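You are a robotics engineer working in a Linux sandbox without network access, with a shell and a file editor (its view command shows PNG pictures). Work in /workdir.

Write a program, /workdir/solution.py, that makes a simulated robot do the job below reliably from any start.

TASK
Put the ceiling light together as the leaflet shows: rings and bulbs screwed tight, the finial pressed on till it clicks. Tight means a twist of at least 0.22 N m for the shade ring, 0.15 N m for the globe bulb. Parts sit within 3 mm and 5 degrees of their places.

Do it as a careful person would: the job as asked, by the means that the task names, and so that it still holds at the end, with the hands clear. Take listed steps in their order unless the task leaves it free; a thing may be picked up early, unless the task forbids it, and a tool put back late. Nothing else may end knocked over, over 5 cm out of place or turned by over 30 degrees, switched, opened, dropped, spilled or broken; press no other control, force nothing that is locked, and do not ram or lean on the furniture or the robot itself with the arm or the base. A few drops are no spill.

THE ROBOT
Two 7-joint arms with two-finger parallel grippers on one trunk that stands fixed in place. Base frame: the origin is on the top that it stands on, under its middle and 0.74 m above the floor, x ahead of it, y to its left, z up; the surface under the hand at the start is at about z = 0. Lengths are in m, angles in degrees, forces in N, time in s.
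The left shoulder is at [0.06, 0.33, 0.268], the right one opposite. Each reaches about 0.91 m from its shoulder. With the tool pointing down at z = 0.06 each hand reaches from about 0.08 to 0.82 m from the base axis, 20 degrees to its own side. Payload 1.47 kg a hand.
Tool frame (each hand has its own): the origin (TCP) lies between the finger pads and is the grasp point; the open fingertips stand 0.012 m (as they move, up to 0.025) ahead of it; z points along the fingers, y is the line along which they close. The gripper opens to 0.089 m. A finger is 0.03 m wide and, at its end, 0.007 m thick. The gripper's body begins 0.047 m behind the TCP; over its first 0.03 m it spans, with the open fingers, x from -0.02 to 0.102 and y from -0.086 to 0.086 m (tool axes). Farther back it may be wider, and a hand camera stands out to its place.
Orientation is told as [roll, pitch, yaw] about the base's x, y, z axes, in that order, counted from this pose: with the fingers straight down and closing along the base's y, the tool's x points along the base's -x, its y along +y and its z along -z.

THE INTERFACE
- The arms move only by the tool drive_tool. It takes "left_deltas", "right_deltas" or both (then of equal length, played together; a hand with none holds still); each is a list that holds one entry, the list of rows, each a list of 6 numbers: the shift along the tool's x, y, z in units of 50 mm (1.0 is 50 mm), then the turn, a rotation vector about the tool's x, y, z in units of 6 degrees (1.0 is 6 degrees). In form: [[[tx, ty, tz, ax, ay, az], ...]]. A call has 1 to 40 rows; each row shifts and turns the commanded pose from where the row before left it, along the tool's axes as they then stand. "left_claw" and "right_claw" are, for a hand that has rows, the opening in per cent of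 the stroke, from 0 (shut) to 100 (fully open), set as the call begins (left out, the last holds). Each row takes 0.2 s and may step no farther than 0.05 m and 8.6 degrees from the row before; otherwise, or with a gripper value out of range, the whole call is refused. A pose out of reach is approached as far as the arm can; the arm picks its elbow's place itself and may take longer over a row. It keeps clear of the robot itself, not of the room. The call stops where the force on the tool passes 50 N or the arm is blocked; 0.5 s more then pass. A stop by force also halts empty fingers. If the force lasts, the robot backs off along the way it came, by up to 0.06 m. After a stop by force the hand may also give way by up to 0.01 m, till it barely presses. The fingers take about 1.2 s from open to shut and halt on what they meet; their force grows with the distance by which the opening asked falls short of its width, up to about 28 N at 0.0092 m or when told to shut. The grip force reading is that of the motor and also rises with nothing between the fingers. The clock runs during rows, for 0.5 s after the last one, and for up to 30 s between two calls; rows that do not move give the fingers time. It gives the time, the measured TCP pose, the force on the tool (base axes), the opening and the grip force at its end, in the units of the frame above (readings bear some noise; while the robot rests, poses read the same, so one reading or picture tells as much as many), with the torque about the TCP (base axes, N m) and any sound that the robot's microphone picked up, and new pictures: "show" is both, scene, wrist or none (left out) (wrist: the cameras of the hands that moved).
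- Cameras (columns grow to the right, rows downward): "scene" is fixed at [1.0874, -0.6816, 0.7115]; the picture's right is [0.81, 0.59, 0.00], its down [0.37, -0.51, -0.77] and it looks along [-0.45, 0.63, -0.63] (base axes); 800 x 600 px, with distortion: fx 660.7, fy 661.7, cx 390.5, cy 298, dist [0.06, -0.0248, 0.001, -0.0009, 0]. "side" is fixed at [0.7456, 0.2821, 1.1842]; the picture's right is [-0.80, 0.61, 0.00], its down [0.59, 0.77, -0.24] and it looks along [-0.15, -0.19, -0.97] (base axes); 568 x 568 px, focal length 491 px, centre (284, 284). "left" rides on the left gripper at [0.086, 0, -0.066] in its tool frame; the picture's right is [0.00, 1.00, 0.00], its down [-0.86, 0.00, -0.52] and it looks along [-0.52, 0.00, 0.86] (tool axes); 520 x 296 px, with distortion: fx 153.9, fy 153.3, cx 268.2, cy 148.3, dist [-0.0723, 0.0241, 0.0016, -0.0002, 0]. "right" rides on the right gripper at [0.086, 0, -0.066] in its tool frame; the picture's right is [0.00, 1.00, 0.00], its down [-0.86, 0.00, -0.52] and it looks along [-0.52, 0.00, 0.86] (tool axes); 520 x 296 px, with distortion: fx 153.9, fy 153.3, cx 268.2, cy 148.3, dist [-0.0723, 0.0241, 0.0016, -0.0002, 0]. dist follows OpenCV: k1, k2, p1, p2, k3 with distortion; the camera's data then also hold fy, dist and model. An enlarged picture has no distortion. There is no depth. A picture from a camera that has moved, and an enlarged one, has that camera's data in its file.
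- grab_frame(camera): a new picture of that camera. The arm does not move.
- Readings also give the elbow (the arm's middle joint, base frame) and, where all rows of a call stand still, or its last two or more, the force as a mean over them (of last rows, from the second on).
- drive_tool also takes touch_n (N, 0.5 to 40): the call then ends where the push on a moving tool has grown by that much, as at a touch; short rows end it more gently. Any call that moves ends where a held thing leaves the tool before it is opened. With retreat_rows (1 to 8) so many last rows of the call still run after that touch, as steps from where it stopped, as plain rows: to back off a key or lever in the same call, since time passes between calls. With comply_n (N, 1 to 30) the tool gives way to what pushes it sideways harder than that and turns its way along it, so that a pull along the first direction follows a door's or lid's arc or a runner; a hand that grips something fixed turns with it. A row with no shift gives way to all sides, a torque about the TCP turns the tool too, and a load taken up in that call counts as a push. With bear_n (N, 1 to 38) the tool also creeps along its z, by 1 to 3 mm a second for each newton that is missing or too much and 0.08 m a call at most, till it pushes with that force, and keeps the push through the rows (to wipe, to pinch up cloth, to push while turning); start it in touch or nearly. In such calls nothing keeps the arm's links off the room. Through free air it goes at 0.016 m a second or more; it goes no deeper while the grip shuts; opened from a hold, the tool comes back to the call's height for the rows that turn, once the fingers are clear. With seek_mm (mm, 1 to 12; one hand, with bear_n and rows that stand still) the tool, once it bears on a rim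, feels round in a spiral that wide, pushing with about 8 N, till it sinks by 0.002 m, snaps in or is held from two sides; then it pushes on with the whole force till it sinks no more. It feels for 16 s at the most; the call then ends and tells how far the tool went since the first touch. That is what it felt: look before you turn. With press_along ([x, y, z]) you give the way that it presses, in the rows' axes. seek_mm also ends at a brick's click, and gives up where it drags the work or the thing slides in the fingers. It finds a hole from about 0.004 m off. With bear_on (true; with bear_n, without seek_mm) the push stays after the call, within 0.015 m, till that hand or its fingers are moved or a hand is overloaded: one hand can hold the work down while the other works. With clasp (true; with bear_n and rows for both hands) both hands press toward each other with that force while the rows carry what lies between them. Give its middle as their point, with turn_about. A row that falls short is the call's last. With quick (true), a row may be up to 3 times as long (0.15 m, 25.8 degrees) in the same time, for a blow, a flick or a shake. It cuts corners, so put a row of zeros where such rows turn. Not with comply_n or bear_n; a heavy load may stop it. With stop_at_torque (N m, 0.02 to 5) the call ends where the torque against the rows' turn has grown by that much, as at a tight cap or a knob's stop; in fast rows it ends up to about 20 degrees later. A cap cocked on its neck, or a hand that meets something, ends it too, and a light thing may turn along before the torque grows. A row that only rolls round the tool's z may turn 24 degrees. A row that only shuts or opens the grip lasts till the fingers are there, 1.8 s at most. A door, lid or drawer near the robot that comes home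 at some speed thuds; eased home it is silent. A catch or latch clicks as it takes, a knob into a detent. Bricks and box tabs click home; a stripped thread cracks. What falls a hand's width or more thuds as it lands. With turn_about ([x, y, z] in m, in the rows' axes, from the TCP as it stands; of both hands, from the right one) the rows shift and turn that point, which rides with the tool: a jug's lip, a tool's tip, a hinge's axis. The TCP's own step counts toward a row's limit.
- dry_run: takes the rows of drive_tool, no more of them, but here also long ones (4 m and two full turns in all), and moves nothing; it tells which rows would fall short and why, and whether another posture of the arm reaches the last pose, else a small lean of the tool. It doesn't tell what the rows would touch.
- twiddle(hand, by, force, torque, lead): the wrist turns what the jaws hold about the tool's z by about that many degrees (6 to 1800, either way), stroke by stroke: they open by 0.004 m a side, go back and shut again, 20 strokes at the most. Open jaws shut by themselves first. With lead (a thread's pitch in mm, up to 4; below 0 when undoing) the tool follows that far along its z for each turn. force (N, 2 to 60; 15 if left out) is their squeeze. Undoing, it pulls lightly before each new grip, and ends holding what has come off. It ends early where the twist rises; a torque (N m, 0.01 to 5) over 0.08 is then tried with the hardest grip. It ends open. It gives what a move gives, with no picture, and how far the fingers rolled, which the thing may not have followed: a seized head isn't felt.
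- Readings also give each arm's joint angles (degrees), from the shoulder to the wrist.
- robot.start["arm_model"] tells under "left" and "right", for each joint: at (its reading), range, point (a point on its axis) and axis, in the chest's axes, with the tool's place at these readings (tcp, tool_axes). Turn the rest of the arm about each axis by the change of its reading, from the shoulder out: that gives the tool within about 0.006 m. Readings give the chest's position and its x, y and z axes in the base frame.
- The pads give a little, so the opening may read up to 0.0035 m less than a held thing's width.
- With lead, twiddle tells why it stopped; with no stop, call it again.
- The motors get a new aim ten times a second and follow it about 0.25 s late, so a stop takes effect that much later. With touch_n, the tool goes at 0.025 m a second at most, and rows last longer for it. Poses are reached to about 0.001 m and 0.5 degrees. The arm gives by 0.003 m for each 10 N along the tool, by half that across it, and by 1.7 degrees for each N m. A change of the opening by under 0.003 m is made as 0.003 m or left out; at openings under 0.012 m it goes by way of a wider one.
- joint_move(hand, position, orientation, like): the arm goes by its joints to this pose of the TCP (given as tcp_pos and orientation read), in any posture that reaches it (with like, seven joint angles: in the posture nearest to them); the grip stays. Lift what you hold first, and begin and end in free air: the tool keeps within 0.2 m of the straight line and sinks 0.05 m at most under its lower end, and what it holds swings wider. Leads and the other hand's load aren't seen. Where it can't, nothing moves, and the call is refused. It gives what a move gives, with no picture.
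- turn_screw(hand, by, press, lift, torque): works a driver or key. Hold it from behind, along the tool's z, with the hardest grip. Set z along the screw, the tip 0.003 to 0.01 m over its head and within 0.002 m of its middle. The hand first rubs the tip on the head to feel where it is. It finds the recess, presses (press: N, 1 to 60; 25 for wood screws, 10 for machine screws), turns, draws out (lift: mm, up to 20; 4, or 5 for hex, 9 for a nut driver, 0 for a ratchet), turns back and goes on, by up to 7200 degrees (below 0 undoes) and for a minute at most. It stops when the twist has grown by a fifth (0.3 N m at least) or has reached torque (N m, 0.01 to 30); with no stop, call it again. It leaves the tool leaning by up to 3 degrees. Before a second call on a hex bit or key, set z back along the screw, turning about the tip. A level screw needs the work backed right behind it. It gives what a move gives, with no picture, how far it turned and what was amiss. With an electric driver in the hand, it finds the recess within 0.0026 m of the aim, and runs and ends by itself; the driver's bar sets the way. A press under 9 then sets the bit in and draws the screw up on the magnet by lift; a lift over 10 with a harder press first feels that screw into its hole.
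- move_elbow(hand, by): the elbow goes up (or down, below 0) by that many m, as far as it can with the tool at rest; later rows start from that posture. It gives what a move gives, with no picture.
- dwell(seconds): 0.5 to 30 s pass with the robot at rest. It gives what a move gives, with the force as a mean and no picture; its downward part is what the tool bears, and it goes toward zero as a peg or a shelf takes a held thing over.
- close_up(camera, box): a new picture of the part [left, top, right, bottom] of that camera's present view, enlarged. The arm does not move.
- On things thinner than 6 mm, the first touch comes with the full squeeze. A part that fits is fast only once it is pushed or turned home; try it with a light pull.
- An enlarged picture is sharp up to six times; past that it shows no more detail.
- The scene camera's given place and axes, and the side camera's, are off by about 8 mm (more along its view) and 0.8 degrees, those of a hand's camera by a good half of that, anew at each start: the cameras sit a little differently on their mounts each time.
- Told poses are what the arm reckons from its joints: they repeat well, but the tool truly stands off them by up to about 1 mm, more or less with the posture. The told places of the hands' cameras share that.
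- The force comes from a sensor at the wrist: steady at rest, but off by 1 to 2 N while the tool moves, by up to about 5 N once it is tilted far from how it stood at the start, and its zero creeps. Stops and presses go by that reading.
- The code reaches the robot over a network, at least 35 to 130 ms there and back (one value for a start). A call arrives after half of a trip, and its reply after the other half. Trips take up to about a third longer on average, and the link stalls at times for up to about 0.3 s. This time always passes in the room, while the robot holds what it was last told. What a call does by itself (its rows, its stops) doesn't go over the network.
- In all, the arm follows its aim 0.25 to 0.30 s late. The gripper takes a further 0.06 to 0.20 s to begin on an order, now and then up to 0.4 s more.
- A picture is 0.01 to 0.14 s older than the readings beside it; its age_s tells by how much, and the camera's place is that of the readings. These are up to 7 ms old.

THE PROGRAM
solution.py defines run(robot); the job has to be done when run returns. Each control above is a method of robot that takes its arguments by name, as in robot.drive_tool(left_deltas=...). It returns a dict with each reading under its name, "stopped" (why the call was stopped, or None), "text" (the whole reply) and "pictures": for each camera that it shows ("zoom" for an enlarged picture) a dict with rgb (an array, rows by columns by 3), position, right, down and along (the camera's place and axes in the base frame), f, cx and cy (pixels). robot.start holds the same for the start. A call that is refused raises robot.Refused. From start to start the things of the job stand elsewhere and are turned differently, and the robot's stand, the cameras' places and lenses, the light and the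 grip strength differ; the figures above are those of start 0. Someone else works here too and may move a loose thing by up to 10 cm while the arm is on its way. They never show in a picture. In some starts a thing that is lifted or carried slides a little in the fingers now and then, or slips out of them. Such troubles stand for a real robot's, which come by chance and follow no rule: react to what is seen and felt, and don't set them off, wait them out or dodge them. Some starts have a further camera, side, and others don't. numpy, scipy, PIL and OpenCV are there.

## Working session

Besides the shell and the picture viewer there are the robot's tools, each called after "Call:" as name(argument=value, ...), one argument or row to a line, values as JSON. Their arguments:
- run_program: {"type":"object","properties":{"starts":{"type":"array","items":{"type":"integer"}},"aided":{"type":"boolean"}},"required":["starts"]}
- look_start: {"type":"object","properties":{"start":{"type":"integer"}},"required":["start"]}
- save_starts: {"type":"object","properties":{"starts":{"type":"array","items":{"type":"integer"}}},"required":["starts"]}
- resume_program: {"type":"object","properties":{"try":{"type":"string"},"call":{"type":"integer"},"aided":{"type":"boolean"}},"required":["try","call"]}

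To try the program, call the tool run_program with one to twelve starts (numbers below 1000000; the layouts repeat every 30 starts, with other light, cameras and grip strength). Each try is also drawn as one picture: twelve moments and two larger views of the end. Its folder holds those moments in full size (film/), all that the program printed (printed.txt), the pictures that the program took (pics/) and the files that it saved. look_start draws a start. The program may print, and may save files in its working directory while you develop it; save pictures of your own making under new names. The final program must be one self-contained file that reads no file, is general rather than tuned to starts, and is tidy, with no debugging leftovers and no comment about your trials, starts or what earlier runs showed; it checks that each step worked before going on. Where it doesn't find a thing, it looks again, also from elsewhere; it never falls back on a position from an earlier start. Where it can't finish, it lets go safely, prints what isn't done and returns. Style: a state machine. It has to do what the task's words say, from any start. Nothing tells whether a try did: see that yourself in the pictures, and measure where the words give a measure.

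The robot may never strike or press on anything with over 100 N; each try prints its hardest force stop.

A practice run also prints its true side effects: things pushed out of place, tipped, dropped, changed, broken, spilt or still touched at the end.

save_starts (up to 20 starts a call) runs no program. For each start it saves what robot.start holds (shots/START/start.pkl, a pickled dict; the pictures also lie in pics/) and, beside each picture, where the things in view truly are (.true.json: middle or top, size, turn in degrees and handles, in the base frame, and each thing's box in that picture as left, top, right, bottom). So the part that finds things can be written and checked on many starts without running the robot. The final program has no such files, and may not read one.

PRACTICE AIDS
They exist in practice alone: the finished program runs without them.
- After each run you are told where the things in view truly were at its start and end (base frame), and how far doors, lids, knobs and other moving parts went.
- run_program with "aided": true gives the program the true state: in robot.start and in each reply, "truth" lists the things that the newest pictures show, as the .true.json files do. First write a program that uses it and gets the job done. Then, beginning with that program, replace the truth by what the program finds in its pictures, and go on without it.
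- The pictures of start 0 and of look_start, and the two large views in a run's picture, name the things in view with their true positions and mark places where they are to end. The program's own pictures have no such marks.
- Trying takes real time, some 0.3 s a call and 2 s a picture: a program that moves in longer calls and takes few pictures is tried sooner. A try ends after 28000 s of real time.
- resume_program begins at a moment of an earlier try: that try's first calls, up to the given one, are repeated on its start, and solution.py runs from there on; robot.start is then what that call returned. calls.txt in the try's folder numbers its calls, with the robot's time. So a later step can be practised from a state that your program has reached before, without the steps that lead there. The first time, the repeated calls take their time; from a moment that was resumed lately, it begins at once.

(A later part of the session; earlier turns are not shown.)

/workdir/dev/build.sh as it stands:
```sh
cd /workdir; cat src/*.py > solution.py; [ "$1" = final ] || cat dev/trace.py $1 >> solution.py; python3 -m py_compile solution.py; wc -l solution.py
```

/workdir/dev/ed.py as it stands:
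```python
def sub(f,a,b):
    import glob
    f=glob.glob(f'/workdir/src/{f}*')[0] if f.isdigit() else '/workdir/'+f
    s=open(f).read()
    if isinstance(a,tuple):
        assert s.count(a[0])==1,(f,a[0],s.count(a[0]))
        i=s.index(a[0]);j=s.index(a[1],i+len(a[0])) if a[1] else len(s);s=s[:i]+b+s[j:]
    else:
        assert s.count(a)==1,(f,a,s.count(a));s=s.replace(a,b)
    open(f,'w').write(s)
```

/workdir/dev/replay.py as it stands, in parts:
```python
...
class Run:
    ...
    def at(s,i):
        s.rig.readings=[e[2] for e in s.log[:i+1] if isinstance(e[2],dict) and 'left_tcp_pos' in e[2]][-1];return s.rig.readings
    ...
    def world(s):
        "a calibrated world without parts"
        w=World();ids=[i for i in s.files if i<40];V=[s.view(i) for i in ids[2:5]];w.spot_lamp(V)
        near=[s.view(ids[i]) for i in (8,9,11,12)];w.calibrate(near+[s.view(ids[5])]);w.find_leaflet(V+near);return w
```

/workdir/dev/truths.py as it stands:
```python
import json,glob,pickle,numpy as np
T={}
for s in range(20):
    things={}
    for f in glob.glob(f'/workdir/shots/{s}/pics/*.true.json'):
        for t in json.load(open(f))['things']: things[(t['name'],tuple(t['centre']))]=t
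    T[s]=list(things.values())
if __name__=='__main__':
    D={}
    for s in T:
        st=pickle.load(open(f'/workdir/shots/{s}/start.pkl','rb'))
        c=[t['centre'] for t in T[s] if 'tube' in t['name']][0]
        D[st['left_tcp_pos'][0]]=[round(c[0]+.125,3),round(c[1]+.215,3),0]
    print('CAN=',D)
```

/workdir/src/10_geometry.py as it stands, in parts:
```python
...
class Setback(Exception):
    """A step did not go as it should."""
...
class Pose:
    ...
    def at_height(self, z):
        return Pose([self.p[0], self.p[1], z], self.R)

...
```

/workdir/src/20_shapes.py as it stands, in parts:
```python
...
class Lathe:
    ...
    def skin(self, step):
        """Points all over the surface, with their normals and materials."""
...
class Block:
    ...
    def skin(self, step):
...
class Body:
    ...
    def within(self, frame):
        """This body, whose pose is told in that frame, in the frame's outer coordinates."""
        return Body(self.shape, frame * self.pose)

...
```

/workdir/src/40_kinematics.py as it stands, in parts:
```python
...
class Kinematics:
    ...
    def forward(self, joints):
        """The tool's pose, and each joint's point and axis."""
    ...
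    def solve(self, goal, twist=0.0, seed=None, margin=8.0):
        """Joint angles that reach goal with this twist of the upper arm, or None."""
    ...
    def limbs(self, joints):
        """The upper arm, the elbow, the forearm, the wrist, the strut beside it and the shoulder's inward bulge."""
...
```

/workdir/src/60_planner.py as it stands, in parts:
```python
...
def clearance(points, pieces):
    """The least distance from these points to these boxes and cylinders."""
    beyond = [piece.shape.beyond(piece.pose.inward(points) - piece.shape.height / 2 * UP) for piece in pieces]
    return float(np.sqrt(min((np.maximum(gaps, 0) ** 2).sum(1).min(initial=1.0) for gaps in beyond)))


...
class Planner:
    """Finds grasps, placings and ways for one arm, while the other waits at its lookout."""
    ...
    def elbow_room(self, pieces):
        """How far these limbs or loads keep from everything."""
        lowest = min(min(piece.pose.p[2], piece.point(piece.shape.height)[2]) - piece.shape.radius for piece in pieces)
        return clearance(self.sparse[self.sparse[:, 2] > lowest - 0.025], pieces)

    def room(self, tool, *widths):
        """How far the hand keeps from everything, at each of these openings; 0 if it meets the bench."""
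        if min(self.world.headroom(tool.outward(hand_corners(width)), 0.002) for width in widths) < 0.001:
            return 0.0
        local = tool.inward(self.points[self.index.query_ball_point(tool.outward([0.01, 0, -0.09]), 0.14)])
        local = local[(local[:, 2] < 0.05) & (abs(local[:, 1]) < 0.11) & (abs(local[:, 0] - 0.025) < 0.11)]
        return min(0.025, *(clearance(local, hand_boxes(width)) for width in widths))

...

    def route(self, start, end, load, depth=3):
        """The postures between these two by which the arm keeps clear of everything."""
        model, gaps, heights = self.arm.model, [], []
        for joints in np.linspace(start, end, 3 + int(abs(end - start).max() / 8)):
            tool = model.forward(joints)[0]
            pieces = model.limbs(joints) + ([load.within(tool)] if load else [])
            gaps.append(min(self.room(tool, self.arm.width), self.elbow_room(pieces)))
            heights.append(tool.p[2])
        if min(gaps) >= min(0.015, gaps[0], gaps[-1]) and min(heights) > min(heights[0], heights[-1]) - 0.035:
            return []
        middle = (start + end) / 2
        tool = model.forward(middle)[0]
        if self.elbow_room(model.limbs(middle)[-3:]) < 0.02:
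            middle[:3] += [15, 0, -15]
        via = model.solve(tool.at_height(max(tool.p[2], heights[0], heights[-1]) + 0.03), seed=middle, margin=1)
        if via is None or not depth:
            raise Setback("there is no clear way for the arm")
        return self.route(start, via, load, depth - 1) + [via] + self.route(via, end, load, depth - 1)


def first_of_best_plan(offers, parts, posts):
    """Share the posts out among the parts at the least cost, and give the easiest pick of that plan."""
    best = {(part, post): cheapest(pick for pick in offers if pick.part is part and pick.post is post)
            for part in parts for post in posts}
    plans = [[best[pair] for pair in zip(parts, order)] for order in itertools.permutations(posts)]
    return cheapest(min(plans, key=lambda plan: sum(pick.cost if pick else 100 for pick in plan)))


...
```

```bash
cd /workdir && cat dev/plan_real.py && cat src/40_kinematics.py
```

```text
"""plan_real.py RUN..: survey from recorded pictures, then plan every part (with travels)"""
exec(open('/workdir/dev/replay.py').read());cv2.setNumThreads(1)
def att(tool): return f"l{angle_between(tool.axis,-UP):.0f}>{bearing_of(tool.axis):.0f}"
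def plan(name):
    t0=time.time();r=Run(name);w=r.world();ids=[i for i in r.files if i<40][:14];V=[r.view(i) for i in ids[:2]+ids[5:]]
    for k in EASIEST_FIRST: w.discover(k,V)
    T=[t for i in ids for t in r.truth(i)];out=[]
    for b in w.loose:
        t=min((t for t in T if t['name']==b.shape.name),key=lambda t:norm(b.middle-t['centre']))
        if norm(b.middle-t['centre'])>.005 or abs(b.tilt-t['tilt'])>8: out.append(f"ERR {b.shape.name} {np.round((b.middle-t['centre'])*1000)} t{b.tilt:.0f}/{t['tilt']}")
    if any(w.missing(k) for k in LEAFLET_ORDER): out.append(f'MISSING {[w.missing(k) for k in LEAFLET_ORDER]}')
    j=Job(r);j.rig=r.rig;j.world=w;r.at(32);R=r.rig.readings=dict(r.rig.readings)
    def go(arm,high,low=None,roll=False,load=None):
        P=Planner(w,arm);c,q=P.stance(high,low,roll)
        if not np.isfinite(c): out.append(f'NO STANCE {high.p}');return
        try: via=P.route(arm.joints,q,load)
        except Setback: out.append(f'NO ROUTE {arm.side} {np.round(arm.joints)} {np.round(q)}')
        R[arm.side+'_joint angles']=q;return f'q{q[0]:.0f},{q[1]:.0f},{q[2]:.0f} c{c:.1f}'
    for a in r.rig.arms: R[a.side+'_joint angles']=Planner(w,a).stance(a.lookout).joints
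    while True:
        try: st=j.choose()
        except Setback as e:
            out.append(f'FAIL {e} {[(p.middle*1000,round(p.tilt),round(bearing_of(p.pose.axis))) for p in w.loose_parts(j.kind)]}');break
        if st is not State.APPROACH: break
        p=j.pick;load=as_held(p.part,p.tool);j.shunned=[];a=go(p.arm,aloft(p.tool),p.tool);w.loose.remove(p.part)
        P=Planner(w,p.arm);pl=P.best_place(load,[p.post]) if p.post else None
        b=pl and go(p.arm,aloft(pl.tool,load),pl.tool,can_screw(load),load)
        if not pl or p.cost>(11 if slant(load)>21 else 7) or slant(load)>60: out.append(f'{j.kind.name[-6:]} {p.arm.side[0]} {np.round(p.part.middle*1000)} t{p.part.tilt:.0f}>{bearing_of(p.part.pose.axis):.0f} cost {p.cost:.1f} {att(p.tool)} room {P.room(p.tool,p.opening,j.kind.width)*1000:.0f} {a} -> {pl and att(pl.tool)} {b}')
        post=p.post or w.open_posts(j.kind)[0];w.fitted[j.kind,post]=j.kind.at_home(post)
    print(name,f'{time.time()-t0:.0f}s',*out,sep='\n   ');return j
if __name__=='__main__':
    for n in sys.argv[1:]: plan(n)
# ---------------------------------------------------------------- the arms

TOOL_DOWN = np.diag([-1.0, 1.0, -1.0])
FULL_OPENING = 0.089
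LIMBS = [Lathe(solid(ROBOT, (0, 0), (radius, 0), (radius, length), (0, length)))
         for radius, length in [(52, 320), (48, 150), (52, 390), (45, 150), (42, 190)] + 3 * [(55, 122)]]
ROLL_SHARE = 0.16


def tool_axes(yaw, pitch=0.0, roll=0.0):
    return Rotation.from_euler("xyz", [roll, pitch, yaw], degrees=True).as_matrix() @ TOOL_DOWN


class Kinematics:
    """Joint angles to poses and back, for one arm."""

    def __init__(self, model, chest):
        self.rest = np.array(model["at"], float)
        self.low, self.high = np.array(model["range"], float).T
        self.points, self.axes = np.array(model["point"]) + chest, unit(model["axis"])
        self.tool = Pose(np.array(model["tcp"]) + chest,
                         Rotation.from_matrix(np.array(model["tool_axes"]).T).as_matrix())

    def forward(self, joints):
        """The tool's pose, and each joint's point and axis."""
        p, R = np.zeros(3), np.eye(3)
        points, axes = np.empty((7, 3)), np.empty((7, 3))
        for k, angle in enumerate(np.radians(joints - self.rest)):
            points[k], axes[k] = p + R @ self.points[k], R @ self.axes[k]
            R = R @ turn(self.axes[k] * angle)
            p = points[k] - R @ self.points[k]
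        return Pose(p, R) * self.tool, points, axes

    def solve(self, goal, twist=0.0, seed=None, margin=8.0):
        """Joint angles that reach goal with this twist of the upper arm, or None."""
        joints = np.array((20 - twist, 10, twist, 110, 0, 60, 0) if seed is None else seed, float)
        free = [0, 1, 3, 4, 5, 6]
        for _ in range(30):
            tool, points, axes = self.forward(joints)
            error = np.concatenate([goal.p - tool.p, 0.3 * cv2.Rodrigues(goal.R @ tool.R.T)[0][:, 0]])
            if norm(error) < 2e-4:
                joints[6] = (joints[6] + 180) % 360 - 180
                inside = (joints > self.low + margin).all() and (joints < self.high - margin).all()
                return joints if inside else None
            jacobian = np.concatenate([np.cross(axes, tool.p - points), 0.3 * axes], 1)[free].T
            step = np.degrees(np.linalg.solve(jacobian.T @ jacobian + 1e-4 * np.eye(6), jacobian.T @ error))
            joints[free] += step * min(1.0, 35 / abs(step).max())
        return None

    def within_reach(self, point):
        return norm((point - self.points[1])[:2]) < 0.78

    def roll_left(self, joints, way=1):
        """How many degrees the wrist can still roll about the fingers: forward, or back with way -1."""
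        return max(self.high[6] - 14 - way * np.sign(self.axes[6] @ self.tool.axis) * joints[6], 0.0)

    def rolled_twists(self, joints):
        """The twists of the upper arm, which takes a share of each roll, at both ends of the wrist's travel."""
        return [joints[2] + ROLL_SHARE * (joints[6] - end) for end in (self.low[6], self.high[6])]

    def limbs(self, joints):
        """The upper arm, the elbow, the forearm, the wrist, the strut beside it and the shoulder's inward bulge."""
        _, (_, shoulder, bend, elbow, wrist, _, _), (_, pivot, _, hinge, fore, knuckle, _) = self.forward(joints)
        back = fore * np.sign(fore @ (elbow - wrist))
        pivot, hinge, knuckle = np.sign(shoulder[1]) * np.array([pivot, hinge, knuckle])
        spans = [(shoulder, bend - shoulder), (elbow - 0.05 * hinge, hinge), (wrist - 0.04 * back, back),
                 (wrist - 0.045 * knuckle, knuckle), (wrist + 0.075 * knuckle, back - 0.3 * knuckle)]
        spans += [(shoulder + along * unit(bend - shoulder), -pivot) for along in (0, 0.045, 0.09)]
        return [Body(shape, Pose(start, aligning(UP, way))) for shape, (start, way) in zip(LIMBS, spans)]


def finger_reach(width):
    """How far the fingertips stand ahead of the TCP at this opening."""
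    return np.sqrt(0.055 ** 2 - (width / 2 - 0.009) ** 2) - 0.030


def box(x, y, z, frame=Pose()):
    """A piece of the robot that spans these ranges (mm)."""
    return Body(Block([abs(b - a) for a, b in (x, y, z)], ROBOT),
                frame * Pose(np.array([np.mean(x), np.mean(y), min(z)]) * MM))


@functools.cache
def hand_boxes(width):
    """The hand with its camera, in the tool's frame."""
    tip, half = finger_reach(width) / MM, width / MM / 2
    knuckle = 62 + 0.54 * half
    fingers = [box((-15, 15), (side * half, side * (half + thick)), (tip - back, tip - front))
               for side in (-1, 1) for thick, front, back in ((7, 0, 22), (12, 22, 52), (27, 44, 66))]
    return fingers + [
        box((-20, 20), (-knuckle, knuckle), (-80, -50)),
        box((-37, 37), (-50, 50), (-150, -70)),
        box((-60, -33), (-20, 20), (-130, -80)),
        box((-50, 50), (-50, 50), (-260, -150)),
        box((37, 100), (-10, 10), (-140, -90)),
        box((-15, 15), (-15, 15), (-30, 0), Pose([0.086, 0, -0.066], spin([0, 1, 0], -31.2)))]


@functools.cache
def hand_corners(width):
    return np.concatenate([piece.skin(1.0) for piece in hand_boxes(width)])
```

```bash
cd /workdir && cat src/35_world.py
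```

```text
# ---------------------------------------------------------------- what is known of the bench

WORK_AREA = np.array([[0.2, -0.68], [0.8, 0.68]])
SHARED_AREA = np.array([[0.35, -0.3], [0.7, 0.3]])


def balance_colours(views, on_board):
    """Set each camera's colour cast by the pixels that on_board(view, pixels) picks."""
    for camera in {view.camera for view in views}:
        colours = np.concatenate([view.colours(view.grid(8))[on_board(view, view.grid(8))]
                                  for view in views if view.camera is camera])
        if len(colours) > 50:
            camera.gain = camera.gain * np.float32(colour_of(TONES[BOARD]) / np.median(colours, axis=0))


def overlap(body, other):
    """The share of a body that lies within another, round one of its own material."""
    if not (isinstance(other.shape, Lathe) and np.isin(PLAIN[body.shape.material], PLAIN[other.shape.material]).all()):
        return 0.0
    x, y, z = other.pose.inward(body.skin(0.005)).T
    return np.mean((np.hypot(x, y) < other.shape.radius + MM) & (z > -MM) & (z < other.shape.height + MM))


class World:
    """The lamp's frame, the things that stay put, the loose parts and the parts fitted so far.

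    misfits are the posts whose thread didn't catch the part that is being fitted."""

    def __init__(self):
        self.frame = self.board = Pose()
        self.fixtures, self.leaflet, self.loose = [], [], []
        self.fitted, self.misfits = {}, set()

    def lamp(self, frame):
        """The canopy and the parts that sit on it without play."""
        screwed = [body for body in self.fitted.values() if body.shape.pitch]
        return [body.within(frame) for body in [DISH, ROD] + SOCKETS + screwed]

    def surroundings(self):
        slipped_on = [body.within(self.frame) for body in self.fitted.values() if not body.shape.pitch]
        return self.fixtures + self.leaflet + self.loose + slipped_on

    def bodies(self, without=None):
        return [body for body in self.lamp(self.frame) + self.surroundings() if body is not without]

    def open_posts(self, kind):
        return [post for post in kind.posts if (kind, post) not in self.fitted]

    def loose_parts(self, kind):
        return [body for body in self.loose if body.shape is kind]

    def missing(self, kind):
        return len(self.open_posts(kind)) - len(self.loose_parts(kind))

    def headroom(self, points, margin=0.0):
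        """How far the lowest of these points stands over the table or the board, widened by margin."""
        on_board = (abs(self.board.inward(points)[:, :2]) < WORK_BOARD.shape.half[:2] + margin).all(1)
        return float((points[:, 2] - on_board * WORK_BOARD.shape.height).min())

    def _set_lamp(self, frame):
        self.frame = frame
        self.fixtures = [body.within(frame) for body in [WORK_BOARD] + CLEATS + HOLDERS]
        self.board = self.fixtures[0].pose

    def spot_lamp(self, views):
        """Find the canopy roughly by its colours. Tells whether it shows."""
        def central(view, pixels):
            rays = view.rays(pixels)
            ground = view.pose.p + rays * view.pose.p[2] / np.maximum(-rays[..., 2:], 1e-3)
            return (abs(ground[..., :2] - SHARED_AREA.mean(0)) < [0.15, 0.4]).all(-1)

        balance_colours(views, central)
        clues = [Clues(view, []) for view in views]
        places = ground_grid(*SHARED_AREA, 0.012) + WORK_BOARD.shape.height * UP
        copper = evidence(DISH, places, clues, 40)
        kept, turns = np.argsort(-copper)[:60], [Pose(R=spin(UP, angle)) for angle in range(-60, 60, 6)]
        black = np.array([np.mean([evidence(socket.within(turned), places[kept], clues) for socket in SOCKETS], 0)
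                          for turned in turns])
        k, place = np.unravel_index((black + copper[kept]).argmax(), black.shape)
        self._set_lamp(turns[k].shifted(places[kept[place]]))
        return black[k, place] + copper[kept[place]] > 0.3

    def calibrate(self, views):
        """Measure the canopy's place, and with it how the cameras sit and tint. Tells whether that worked."""
        cameras = list(dict.fromkeys(view.camera for view in views))

        def build(x):
            for camera, error in zip(cameras, x[3:].reshape(-1, 6)):
                camera.mount_error = Pose(error[:3], turn(error[3:]))
            return self.lamp(self.frame * Pose([x[0], x[1], 0], spin(UP, x[2])))

        balance_colours(views, lambda view, pixels: view.expected(pixels, self.bodies())[1] == BOARD)
        spread = np.concatenate([[0.012, 0.012, 5]] + [camera.mount_spread for camera in cameras])
        fit = fit_edges(build, spread, views, self.fixtures, (25, 15, 10, 6, 4, 2, 1, 1))
        self._set_lamp(fit.bodies[0].pose)
        return fit.support > 0.6

    def find_leaflet(self, views):
        clues = [Clues(view, self.lamp(self.frame) + self.fixtures) for view in views]
        places = ground_grid((0.15, -0.3), (0.45, 0.3), 0.012)
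        guesses = [LEAFLET.within(Pose(R=spin(UP, angle))) for angle in range(-30, 31, 5)]
        scores = np.array([evidence(guess, places, clues, 200, halo=0) for guess in guesses])
        k, place = np.unravel_index(scores.argmax(), scores.shape)
        self.measure_leaflet(guesses[k].within(Pose(places[place])), views)

    def measure_leaflet(self, guess, views):
        fit = fit_edges(lambda x: [guess.nudged([x[0], x[1], 0], x[2] * UP)], [0.02, 0.02, 0.1], views,
                        [body for body in self.bodies() if body not in self.leaflet], (40, 30, 20, 12, 6, 4))
        if fit.support > 0.4:
            self.leaflet = fit.bodies

    def register(self, views, others=()):
        """Measure the lamp as the first view sees it, and shift the other views to agree. Gives the support."""
        start = self.frame.at_height(WORK_BOARD.shape.height)
        for view in views:
            view.slack = 1e-5 if view.camera is views[0].camera else 0.002
        fit = fit_edges(lambda x: self.lamp(start * Pose(x[:3], spin(UP, x[3]))), [0.002, 0.002, 0.0003, 2],
                        views, self.surroundings() + list(others), (6, 3, 1.5, 1))
        if fit.support > 0.4:
            self.frame = fit.bodies[0].pose
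            for view, shift in zip(views, fit.shifts):
                view.told, view.slack = view.told.shifted(-shift), view.slack / 8
        return fit.support

    def _settle(self, guess, views, others, reaches, swing):
        """A part as the views show it, resting on the bench if it is near it, and that fit."""
        found, fit = refine(guess, views, others, reaches, (0.006, 0.006, 0.002), swing)
        gap = self.headroom(found.skin(0.003))
        if gap < 0.005 and fit.support > 0.2:
            found, fit = refine(found.within(Pose(-gap * UP)), views, others, (4, 2, 1), (0.004, 0.004, 1e-5), swing)
        if found.shape.two_ended and found.tilt > 120:
            found = found.nudged(0.0, np.pi * found.pose.R[:, 0])
        return found, fit

    def measure(self, body, views, reaches=(8, 4, 2, 1)):
        """Measure a part. It is taken to stand plumb or to lie flat, unless another tilt fits clearly better."""
        kind, others, post = body.shape, self.bodies(without=body), self.post_under(body)
        tilt = min((0, kind.lying or 0), key=lambda tilt: abs(tilt - body.tilt))
        level = Body(kind, body.pose.turned(aligning(body.pose.axis, heading(bearing_of(body.pose.axis), 90 - tilt)),
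                                            body.point(kind.waist)))
        found = [self._settle(level.within(Pose(lift * UP)), views, others, reaches[-3:], (1e-5, 1e-5, 0.25))
                 for lift in ((0, 0.005, -0.005) if post else (0,))]
        best = max(found, key=lambda entry: entry[1].support)
        if post and kind is not SHADE:
            return best
        free = self._settle(body, views, others, reaches, 0.25)
        return free if free[1].support > best[1].support + 0.1 else best

    def _best_of(self, guesses, views):
        """Of several guesses at one part, the one that fits best, measured."""
        rough = sorted((refine(guess, views, self.bodies(), (6, 3, 1.5), swing=0.08) for guess in guesses),
                       key=lambda found: -found[1].support)
        return max((self.measure(body, views, (5, 3, 1.5)) for body, _ in rough[:2]),
                   key=lambda found: found[1].support + 0.08 * (found[0].tilt < 10 and found[0].shape.two_ended))

    def discover(self, kind, views):
        """Look all over these views for parts of a kind that aren't accounted for."""
        if not self.missing(kind):
            return
        clues = [Clues(view, self.bodies()) for view in views]
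        level = [body for body in self.bodies() if body.shape in (WORK_BOARD.shape, DISH.shape, SHADE)]
        places = laid_on(ground_grid(*WORK_AREA, max(0.005, kind.radius / 6)), level)
        for body in self.loose:
            if body.shape is not SHADE:
                places = places[np.linalg.norm((places - body.middle)[:, :2], axis=1) > body.shape.radius + 0.005]
        on_posts = [[kind.at_home(post).within(self.frame.shifted(kind.thread / 2 * UP))]
                    for post in self.open_posts(kind)]
        spots = itertools.islice(likely_spots(kind.postures, places, clues), self.missing(kind) + 6)
        doubtful = []
        for guesses in itertools.chain(spots, on_posts):
            if any(norm(guesses[0].middle - body.middle) < kind.radius for body in self.loose_parts(kind)):
                continue
            body, fit = self._best_of(guesses[:4] + [guess for guess in guesses[4:] if guess.tilt < 1], views)
            if fit.support > 0.55:
                self._admit(body)
            elif fit.support > 0.4:
                doubtful.append((fit.support, body))
            if not self.missing(kind):
                break
        for _, body in sorted(doubtful, key=lambda entry: -entry[0]):
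            self._admit(body)

    def _admit(self, body):
        if self.missing(body.shape) and max(overlap(body, other) for other in self.bodies()) < 0.3:
            self.loose.append(body)

    def follow(self, part, views):
        """Measure a loose part anew. Gives it as it lies now, or None if it has left its place."""
        self.loose.remove(part)
        found = [self.measure(part, views)]
        if part.shape is FINIAL or found[0][1].support < 0.6:
            ground = Pose(np.append(part.middle[:2], part.skin(0.003)[:, 2].min()))
            found.append(self._best_of([posture.within(ground) for posture in part.shape.postures], views))
        body, fit = max(found, key=lambda entry: entry[1].support + 0.03 * (entry is found[0]))
        if fit.support < 0.35:
            return None
        self.loose.append(body)
        return body

    def review(self, parts, views):
        """Drop those of these loose parts that the views show to be gone, and seek them again."""
        for part in parts:
            found, fit = self.measure(part, views)
            shifted = fit.support > 0.5 and norm(found.middle - part.middle) > 0.008
            if fit.edges > 60 and (shifted or fit.support < 0.25):
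                self.loose.remove(part)
                self.discover(part.shape, views)

    def post_under(self, part):
        """The post that a loose part has been set onto, if any."""
        for post in self.open_posts(part.shape):
            x, y, z = (self.frame * post.pose).inward(part.pose.p)
            if np.hypot(x, y) < 0.007 and part.shape.home - 0.005 < z < post.shape.height - 0.005 and part.tilt < 30:
                return post
        return None

    def posts_for(self, part):
        """The posts on which a part may yet be fitted."""
        posts = [post for post in self.open_posts(part.shape) if post not in self.misfits]
        under = self.post_under(part)
        return [under] if under in posts else posts

    def note_misfit(self, kind, post):
        self.misfits.add(post)
        if self.misfits.issuperset(self.open_posts(kind)):
            self.misfits = {post} if len(self.misfits) > 1 else set()
```

```bash
cd /workdir && export OMP_NUM_THREADS=1 && cat > tmp/r6.py <<'E'
exec(open('/workdir/dev/replay.py').read());cv2.setNumThreads(1)
r=Run('020_start6');w=r.world();r.at(32)
arm=r.rig.arms[0];P=Planner(w,arm);m=arm.model
print('leaflet',w.leaflet[0].middle, w.leaflet[0].skin(1.0).round(3))
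A=np.array([ 33.,-4,-50,108,-4,75,74]);B=np.array([-6.,44,0,59,0,77,7]);C=np.array([59.,38,0,97,-82,102,136])
for s,e in ((A,B),(B,C)):
    for q in np.linspace(s,e,9):
        t=m.forward(q)[0]
        print(q.round(0),t.p.round(3),'room %.0f'%(1000*P.room(t,0.089)),[int(1000*clearance(P.sparse,[l])) for l in m.limbs(q)])
    print()
E
python tmp/r6.py
```

```text
leaflet [0.23 0.01 0.13] [[ 0.34 -0.18  0.  ]
 [ 0.19 -0.21  0.26]
 [ 0.26  0.23  0.  ]
 [ 0.12  0.2   0.26]
 [ 0.34 -0.18  0.  ]
 [ 0.2  -0.21  0.26]
 [ 0.27  0.23  0.  ]
 [ 0.12  0.2   0.26]
 [ 0.34 -0.18  0.  ]
 [ 0.19 -0.21  0.26]
 [ 0.34 -0.18  0.  ]
 [ 0.2  -0.21  0.26]
 [ 0.26  0.23  0.  ]
 [ 0.12  0.2   0.26]
 [ 0.27  0.23  0.  ]
 [ 0.12  0.2   0.26]
 [ 0.34 -0.18  0.  ]
 [ 0.26  0.23  0.  ]
 [ 0.34 -0.18  0.  ]
 [ 0.27  0.23  0.  ]
 [ 0.19 -0.21  0.26]
 [ 0.12  0.2   0.26]
 [ 0.2  -0.21  0.26]
 [ 0.12  0.2   0.26]]
[ 33.  -4. -50. 108.  -4.  75.  74.] [0.5  0.48 0.3 ] room 25 [87, 277, 354, 433, 387, 61, 75, 101]
[ 28.   2. -44. 102.  -4.  75.  66.] [0.53 0.47 0.31] room 25 [86, 265, 347, 447, 390, 54, 64, 89]
[ 23.   8. -38.  96.  -3.  76.  57.] [0.56 0.46 0.32] room 25 [86, 255, 338, 459, 392, 47, 53, 76]
[ 18.  14. -31.  90.  -2.  76.  49.] [0.6  0.45 0.31] room 25 [85, 246, 329, 469, 395, 38, 42, 64]
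[ 14.  20. -25.  84.  -2.  76.  40.] [0.63 0.44 0.29] room 25 [85, 239, 321, 446, 399, 29, 30, 51]
[  9.  26. -19.  77.  -2.  76.  32.] [0.66 0.42 0.27] room 25 [84, 235, 315, 424, 404, 20, 18, 40]
[  4.  32. -12.  71.  -1.  76.  24.] [0.68 0.41 0.25] room 25 [83, 233, 312, 403, 410, 9, 6, 30]
[-1. 38. -6. 65. -0. 77. 15.] [0.7  0.4  0.22] room 25 [84, 231, 309, 387, 417, 5, 5, 24]
[-6. 44.  0. 59.  0. 77.  7.] [0.72 0.4  0.19] room 25 [84, 232, 309, 377, 425, 8, 8, 22]

[-6. 44.  0. 59.  0. 77.  7.] [0.72 0.4  0.19] room 25 [84, 232, 309, 377, 425, 8, 8, 22]
[  2.  43.   0.  64. -10.  80.  23.] [0.7  0.35 0.17] room 25 [81, 219, 297, 314, 384, 6, 2, 18]
[ 10.  42.   0.  68. -20.  83.  39.] [0.67 0.3  0.15] room 25 [78, 206, 263, 261, 332, 23, 7, 21]
[ 18.  42.   0.  73. -31.  86.  55.] [0.64 0.27 0.15] room 25 [74, 192, 224, 226, 291, 38, 20, 27]
[ 26.  41.   0.  78. -41.  90.  72.] [0.62 0.23 0.16] room 25 [70, 179, 178, 179, 258, 52, 32, 34]
[ 35.  40.   0.  83. -51.  93.  88.] [0.6  0.19 0.17] room 25 [67, 168, 154, 158, 227, 63, 43, 42]
[ 43.  40.   0.  88. -62.  96. 104.] [0.59 0.14 0.19] room 25 [64, 160, 160, 169, 222, 72, 52, 49]
[ 51.  39.   0.  92. -72.  99. 120.] [0.57 0.09 0.21] room 25 [62, 155, 155, 146, 194, 78, 58, 54]
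[ 59.  38.   0.  97. -82. 102. 136.] [0.54 0.02 0.24] room 25 [62, 156, 77, 71, 139, 82, 62, 58]
```

```bash
cd /workdir && export OMP_NUM_THREADS=1 && cat >> tmp/r6.py <<'E'
print('-----')
hi=m.forward(B)[0];lo=hi.at_height(0.03)
for tw in (50,25,0,-25,-50,-75,-90):
    for p in (hi,lo):
        q=m.solve(p,tw)
        print(tw,None if q is None else (q.round(0),int(1000*P.elbow_room(m.limbs(q)))))
print(m.axes.round(2),m.points.round(3),m.rest,m.low,m.high)
E
python tmp/r6.py | sed -n '/-----/,$p'
```

```text
-----
50 (array([-31.,  53.,  50.,  57., -38.,  84.,  23.]), 15)
50 (array([-35.,  65.,  50.,  68., -49.,  67.,  29.]), 14)
25 (array([-20.,  46.,  25.,  59., -18.,  79.,  15.]), 16)
25 (array([-22.,  56.,  25.,  70., -24.,  59.,  19.]), 16)
0 (array([-6., 44.,  0., 59.,  0., 77.,  7.]), 8)
0 (array([-6., 53.,  0., 71.,  0., 56.,  7.]), 8)
-25 (array([  8.,  46., -25.,  59.,  18.,  79.,  -1.]), 0)
-25 (array([ 10.,  56., -25.,  70.,  24.,  59.,  -5.]), 0)
-50 (array([ 19.,  53., -50.,  57.,  38.,  84.,  -9.]), 10)
-50 (array([ 23.,  65., -50.,  68.,  49.,  67., -15.]), 0)
-75 (array([ 25.,  64., -75.,  55.,  61.,  93., -15.]), 0)
-75 (array([ 30.,  79., -75.,  67.,  74.,  81., -21.]), 0)
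-90 (array([ 26.,  72., -90.,  55.,  75., 100., -17.]), 0)
-90 (array([ 31.,  89., -90.,  66.,  89.,  90., -22.]), 0)
[[ 0.    0.   -1.  ]
 [ 0.07  1.    0.  ]
 [ 0.33 -0.02 -0.94]
 [-0.52  0.83 -0.21]
 [-0.85 -0.52  0.06]
 [-0.52  0.85  0.  ]
 [ 0.   -0.    1.  ]] [[ 0.06  0.33  0.27]
 [ 0.06  0.33  0.27]
 [-0.04  0.34  0.54]
 [ 0.    0.37  0.56]
 [ 0.29  0.56  0.61]
 [ 0.29  0.56  0.61]
 [ 0.35  0.6   0.52]] [  4.04 -19.57 -38.02 109.13 -11.99  86.6  148.32] [-175. -116. -175.   -3. -175.  -95. -175.] [175. 118. 175. 181. 175. 178. 175.]
```

```bash
cd /workdir && export OMP_NUM_THREADS=1 && python - <<'E'
exec(open('dev/ed.py').read())
sub('60',('    def route(self, start','def first_of_best_plan'),'''    def route(self, start, end, load):
        """The postures between these two by which the arm keeps clear of everything, if need be narrowly."""
        for allowance in (0.0, 0.009, 0.014):
            vias = self._vias(start, end, load, allowance)
            if vias is not None:
                return vias
        raise Setback("there is no clear way for the arm")

    def _vias(self, start, end, load, allowance, depth=3):
        model, gaps, heights = self.arm.model, [], []
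        for joints in np.linspace(start, end, 3 + int(abs(end - start).max() / 8)):
            tool = model.forward(joints)[0]
            gaps.append(min(self.room(tool, self.arm.width), self.elbow_room(model.limbs(joints)) + allowance,
                            self.elbow_room([load.within(tool)]) if load else 1.0))
            heights.append(tool.p[2])
        if min(gaps) >= min(0.015, gaps[0], gaps[-1]) and min(heights) > min(heights[0], heights[-1]) - 0.035:
            return []
        middle = (start + end) / 2
        tool = model.forward(middle)[0]
        if not allowance and self.elbow_room(model.limbs(middle)[-3:]) < 0.02:
            middle[:3] += [15, 0, -15]
        via = model.solve(tool.at_height(max(tool.p[2], heights[0], heights[-1]) + 0.03), seed=middle, margin=1)
        if via is None or not depth:
            return None
        before, after = (self._vias(*ends, load, allowance, depth - 1) for ends in ((start, via), (via, end)))
        return None if before is None or after is None else before + [via] + after


''')
E
sed -n '/def route/,/def first_of/p' src/60_planner.py | tail -8; sh dev/build.sh; (python dev/plan_real.py 020_start6 > tmp/pr6.txt 2>&1 & python dev/plan_real.py 015_start2 015_start3 > tmp/pr17.txt 2>&1; wait); cat tmp/pr6.txt tmp/pr17.txt | cut -c1-200 | tail -30
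```

```text
        via = model.solve(tool.at_height(max(tool.p[2], heights[0], heights[-1]) + 0.03), seed=middle, margin=1)
        if via is None or not depth:
            return None
        before, after = (self._vias(*ends, load, allowance, depth - 1) for ends in ((start, via), (via, end)))
        return None if before is None or after is None else before + [via] + after


def first_of_best_plan(offers, parts, posts):
1840 solution.py
020_start6
   128s
   sleeve r [724. -83.  29.] t0>165 cost 7.7 l20>15 room 25 q21,34,0 c0.0 -> l20>30 q40,31,0 c0.0
   finial l [721. 400.  23.] t93>13 cost 11.5 l0>0 room 25 q-6,44,0 c4.0 -> l93>45 q59,38,0 c0.0
015_start2
   147s
   ERR finial [2. 3. 1.] t113/93
   sleeve r [ 712. -167.   29.] t0>-127 cost 8.0 l20>-15 room 25 q37,30,-25 c0.2 -> l20>30 q40,31,0 c0.0
   finial l [726. 413.  24.] t113>112 cost 8.3 l50>-68 room 25 q-23,41,0 c0.0 -> l63>-87 q11,16,0 c0.0
   e bulb r [436. 210.  31.] t78>154 cost 12.4 l34>-2 room 9 q66,28,0 c0.0 -> l48>73 q16,11,0 c0.0
015_start3
   140s
   e bulb l [605. 255.  31.] t78>117 cost 11.7 l38>-100 room 9 q-9,23,0 c0.0 -> l50>-1 q41,16,0 c0.0
```

```bash
cd /workdir && rm -rf src_021 && cp -r src src_021 && ls runs | tail -3
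```

```text
020_start7
020_start8
020_start9
```

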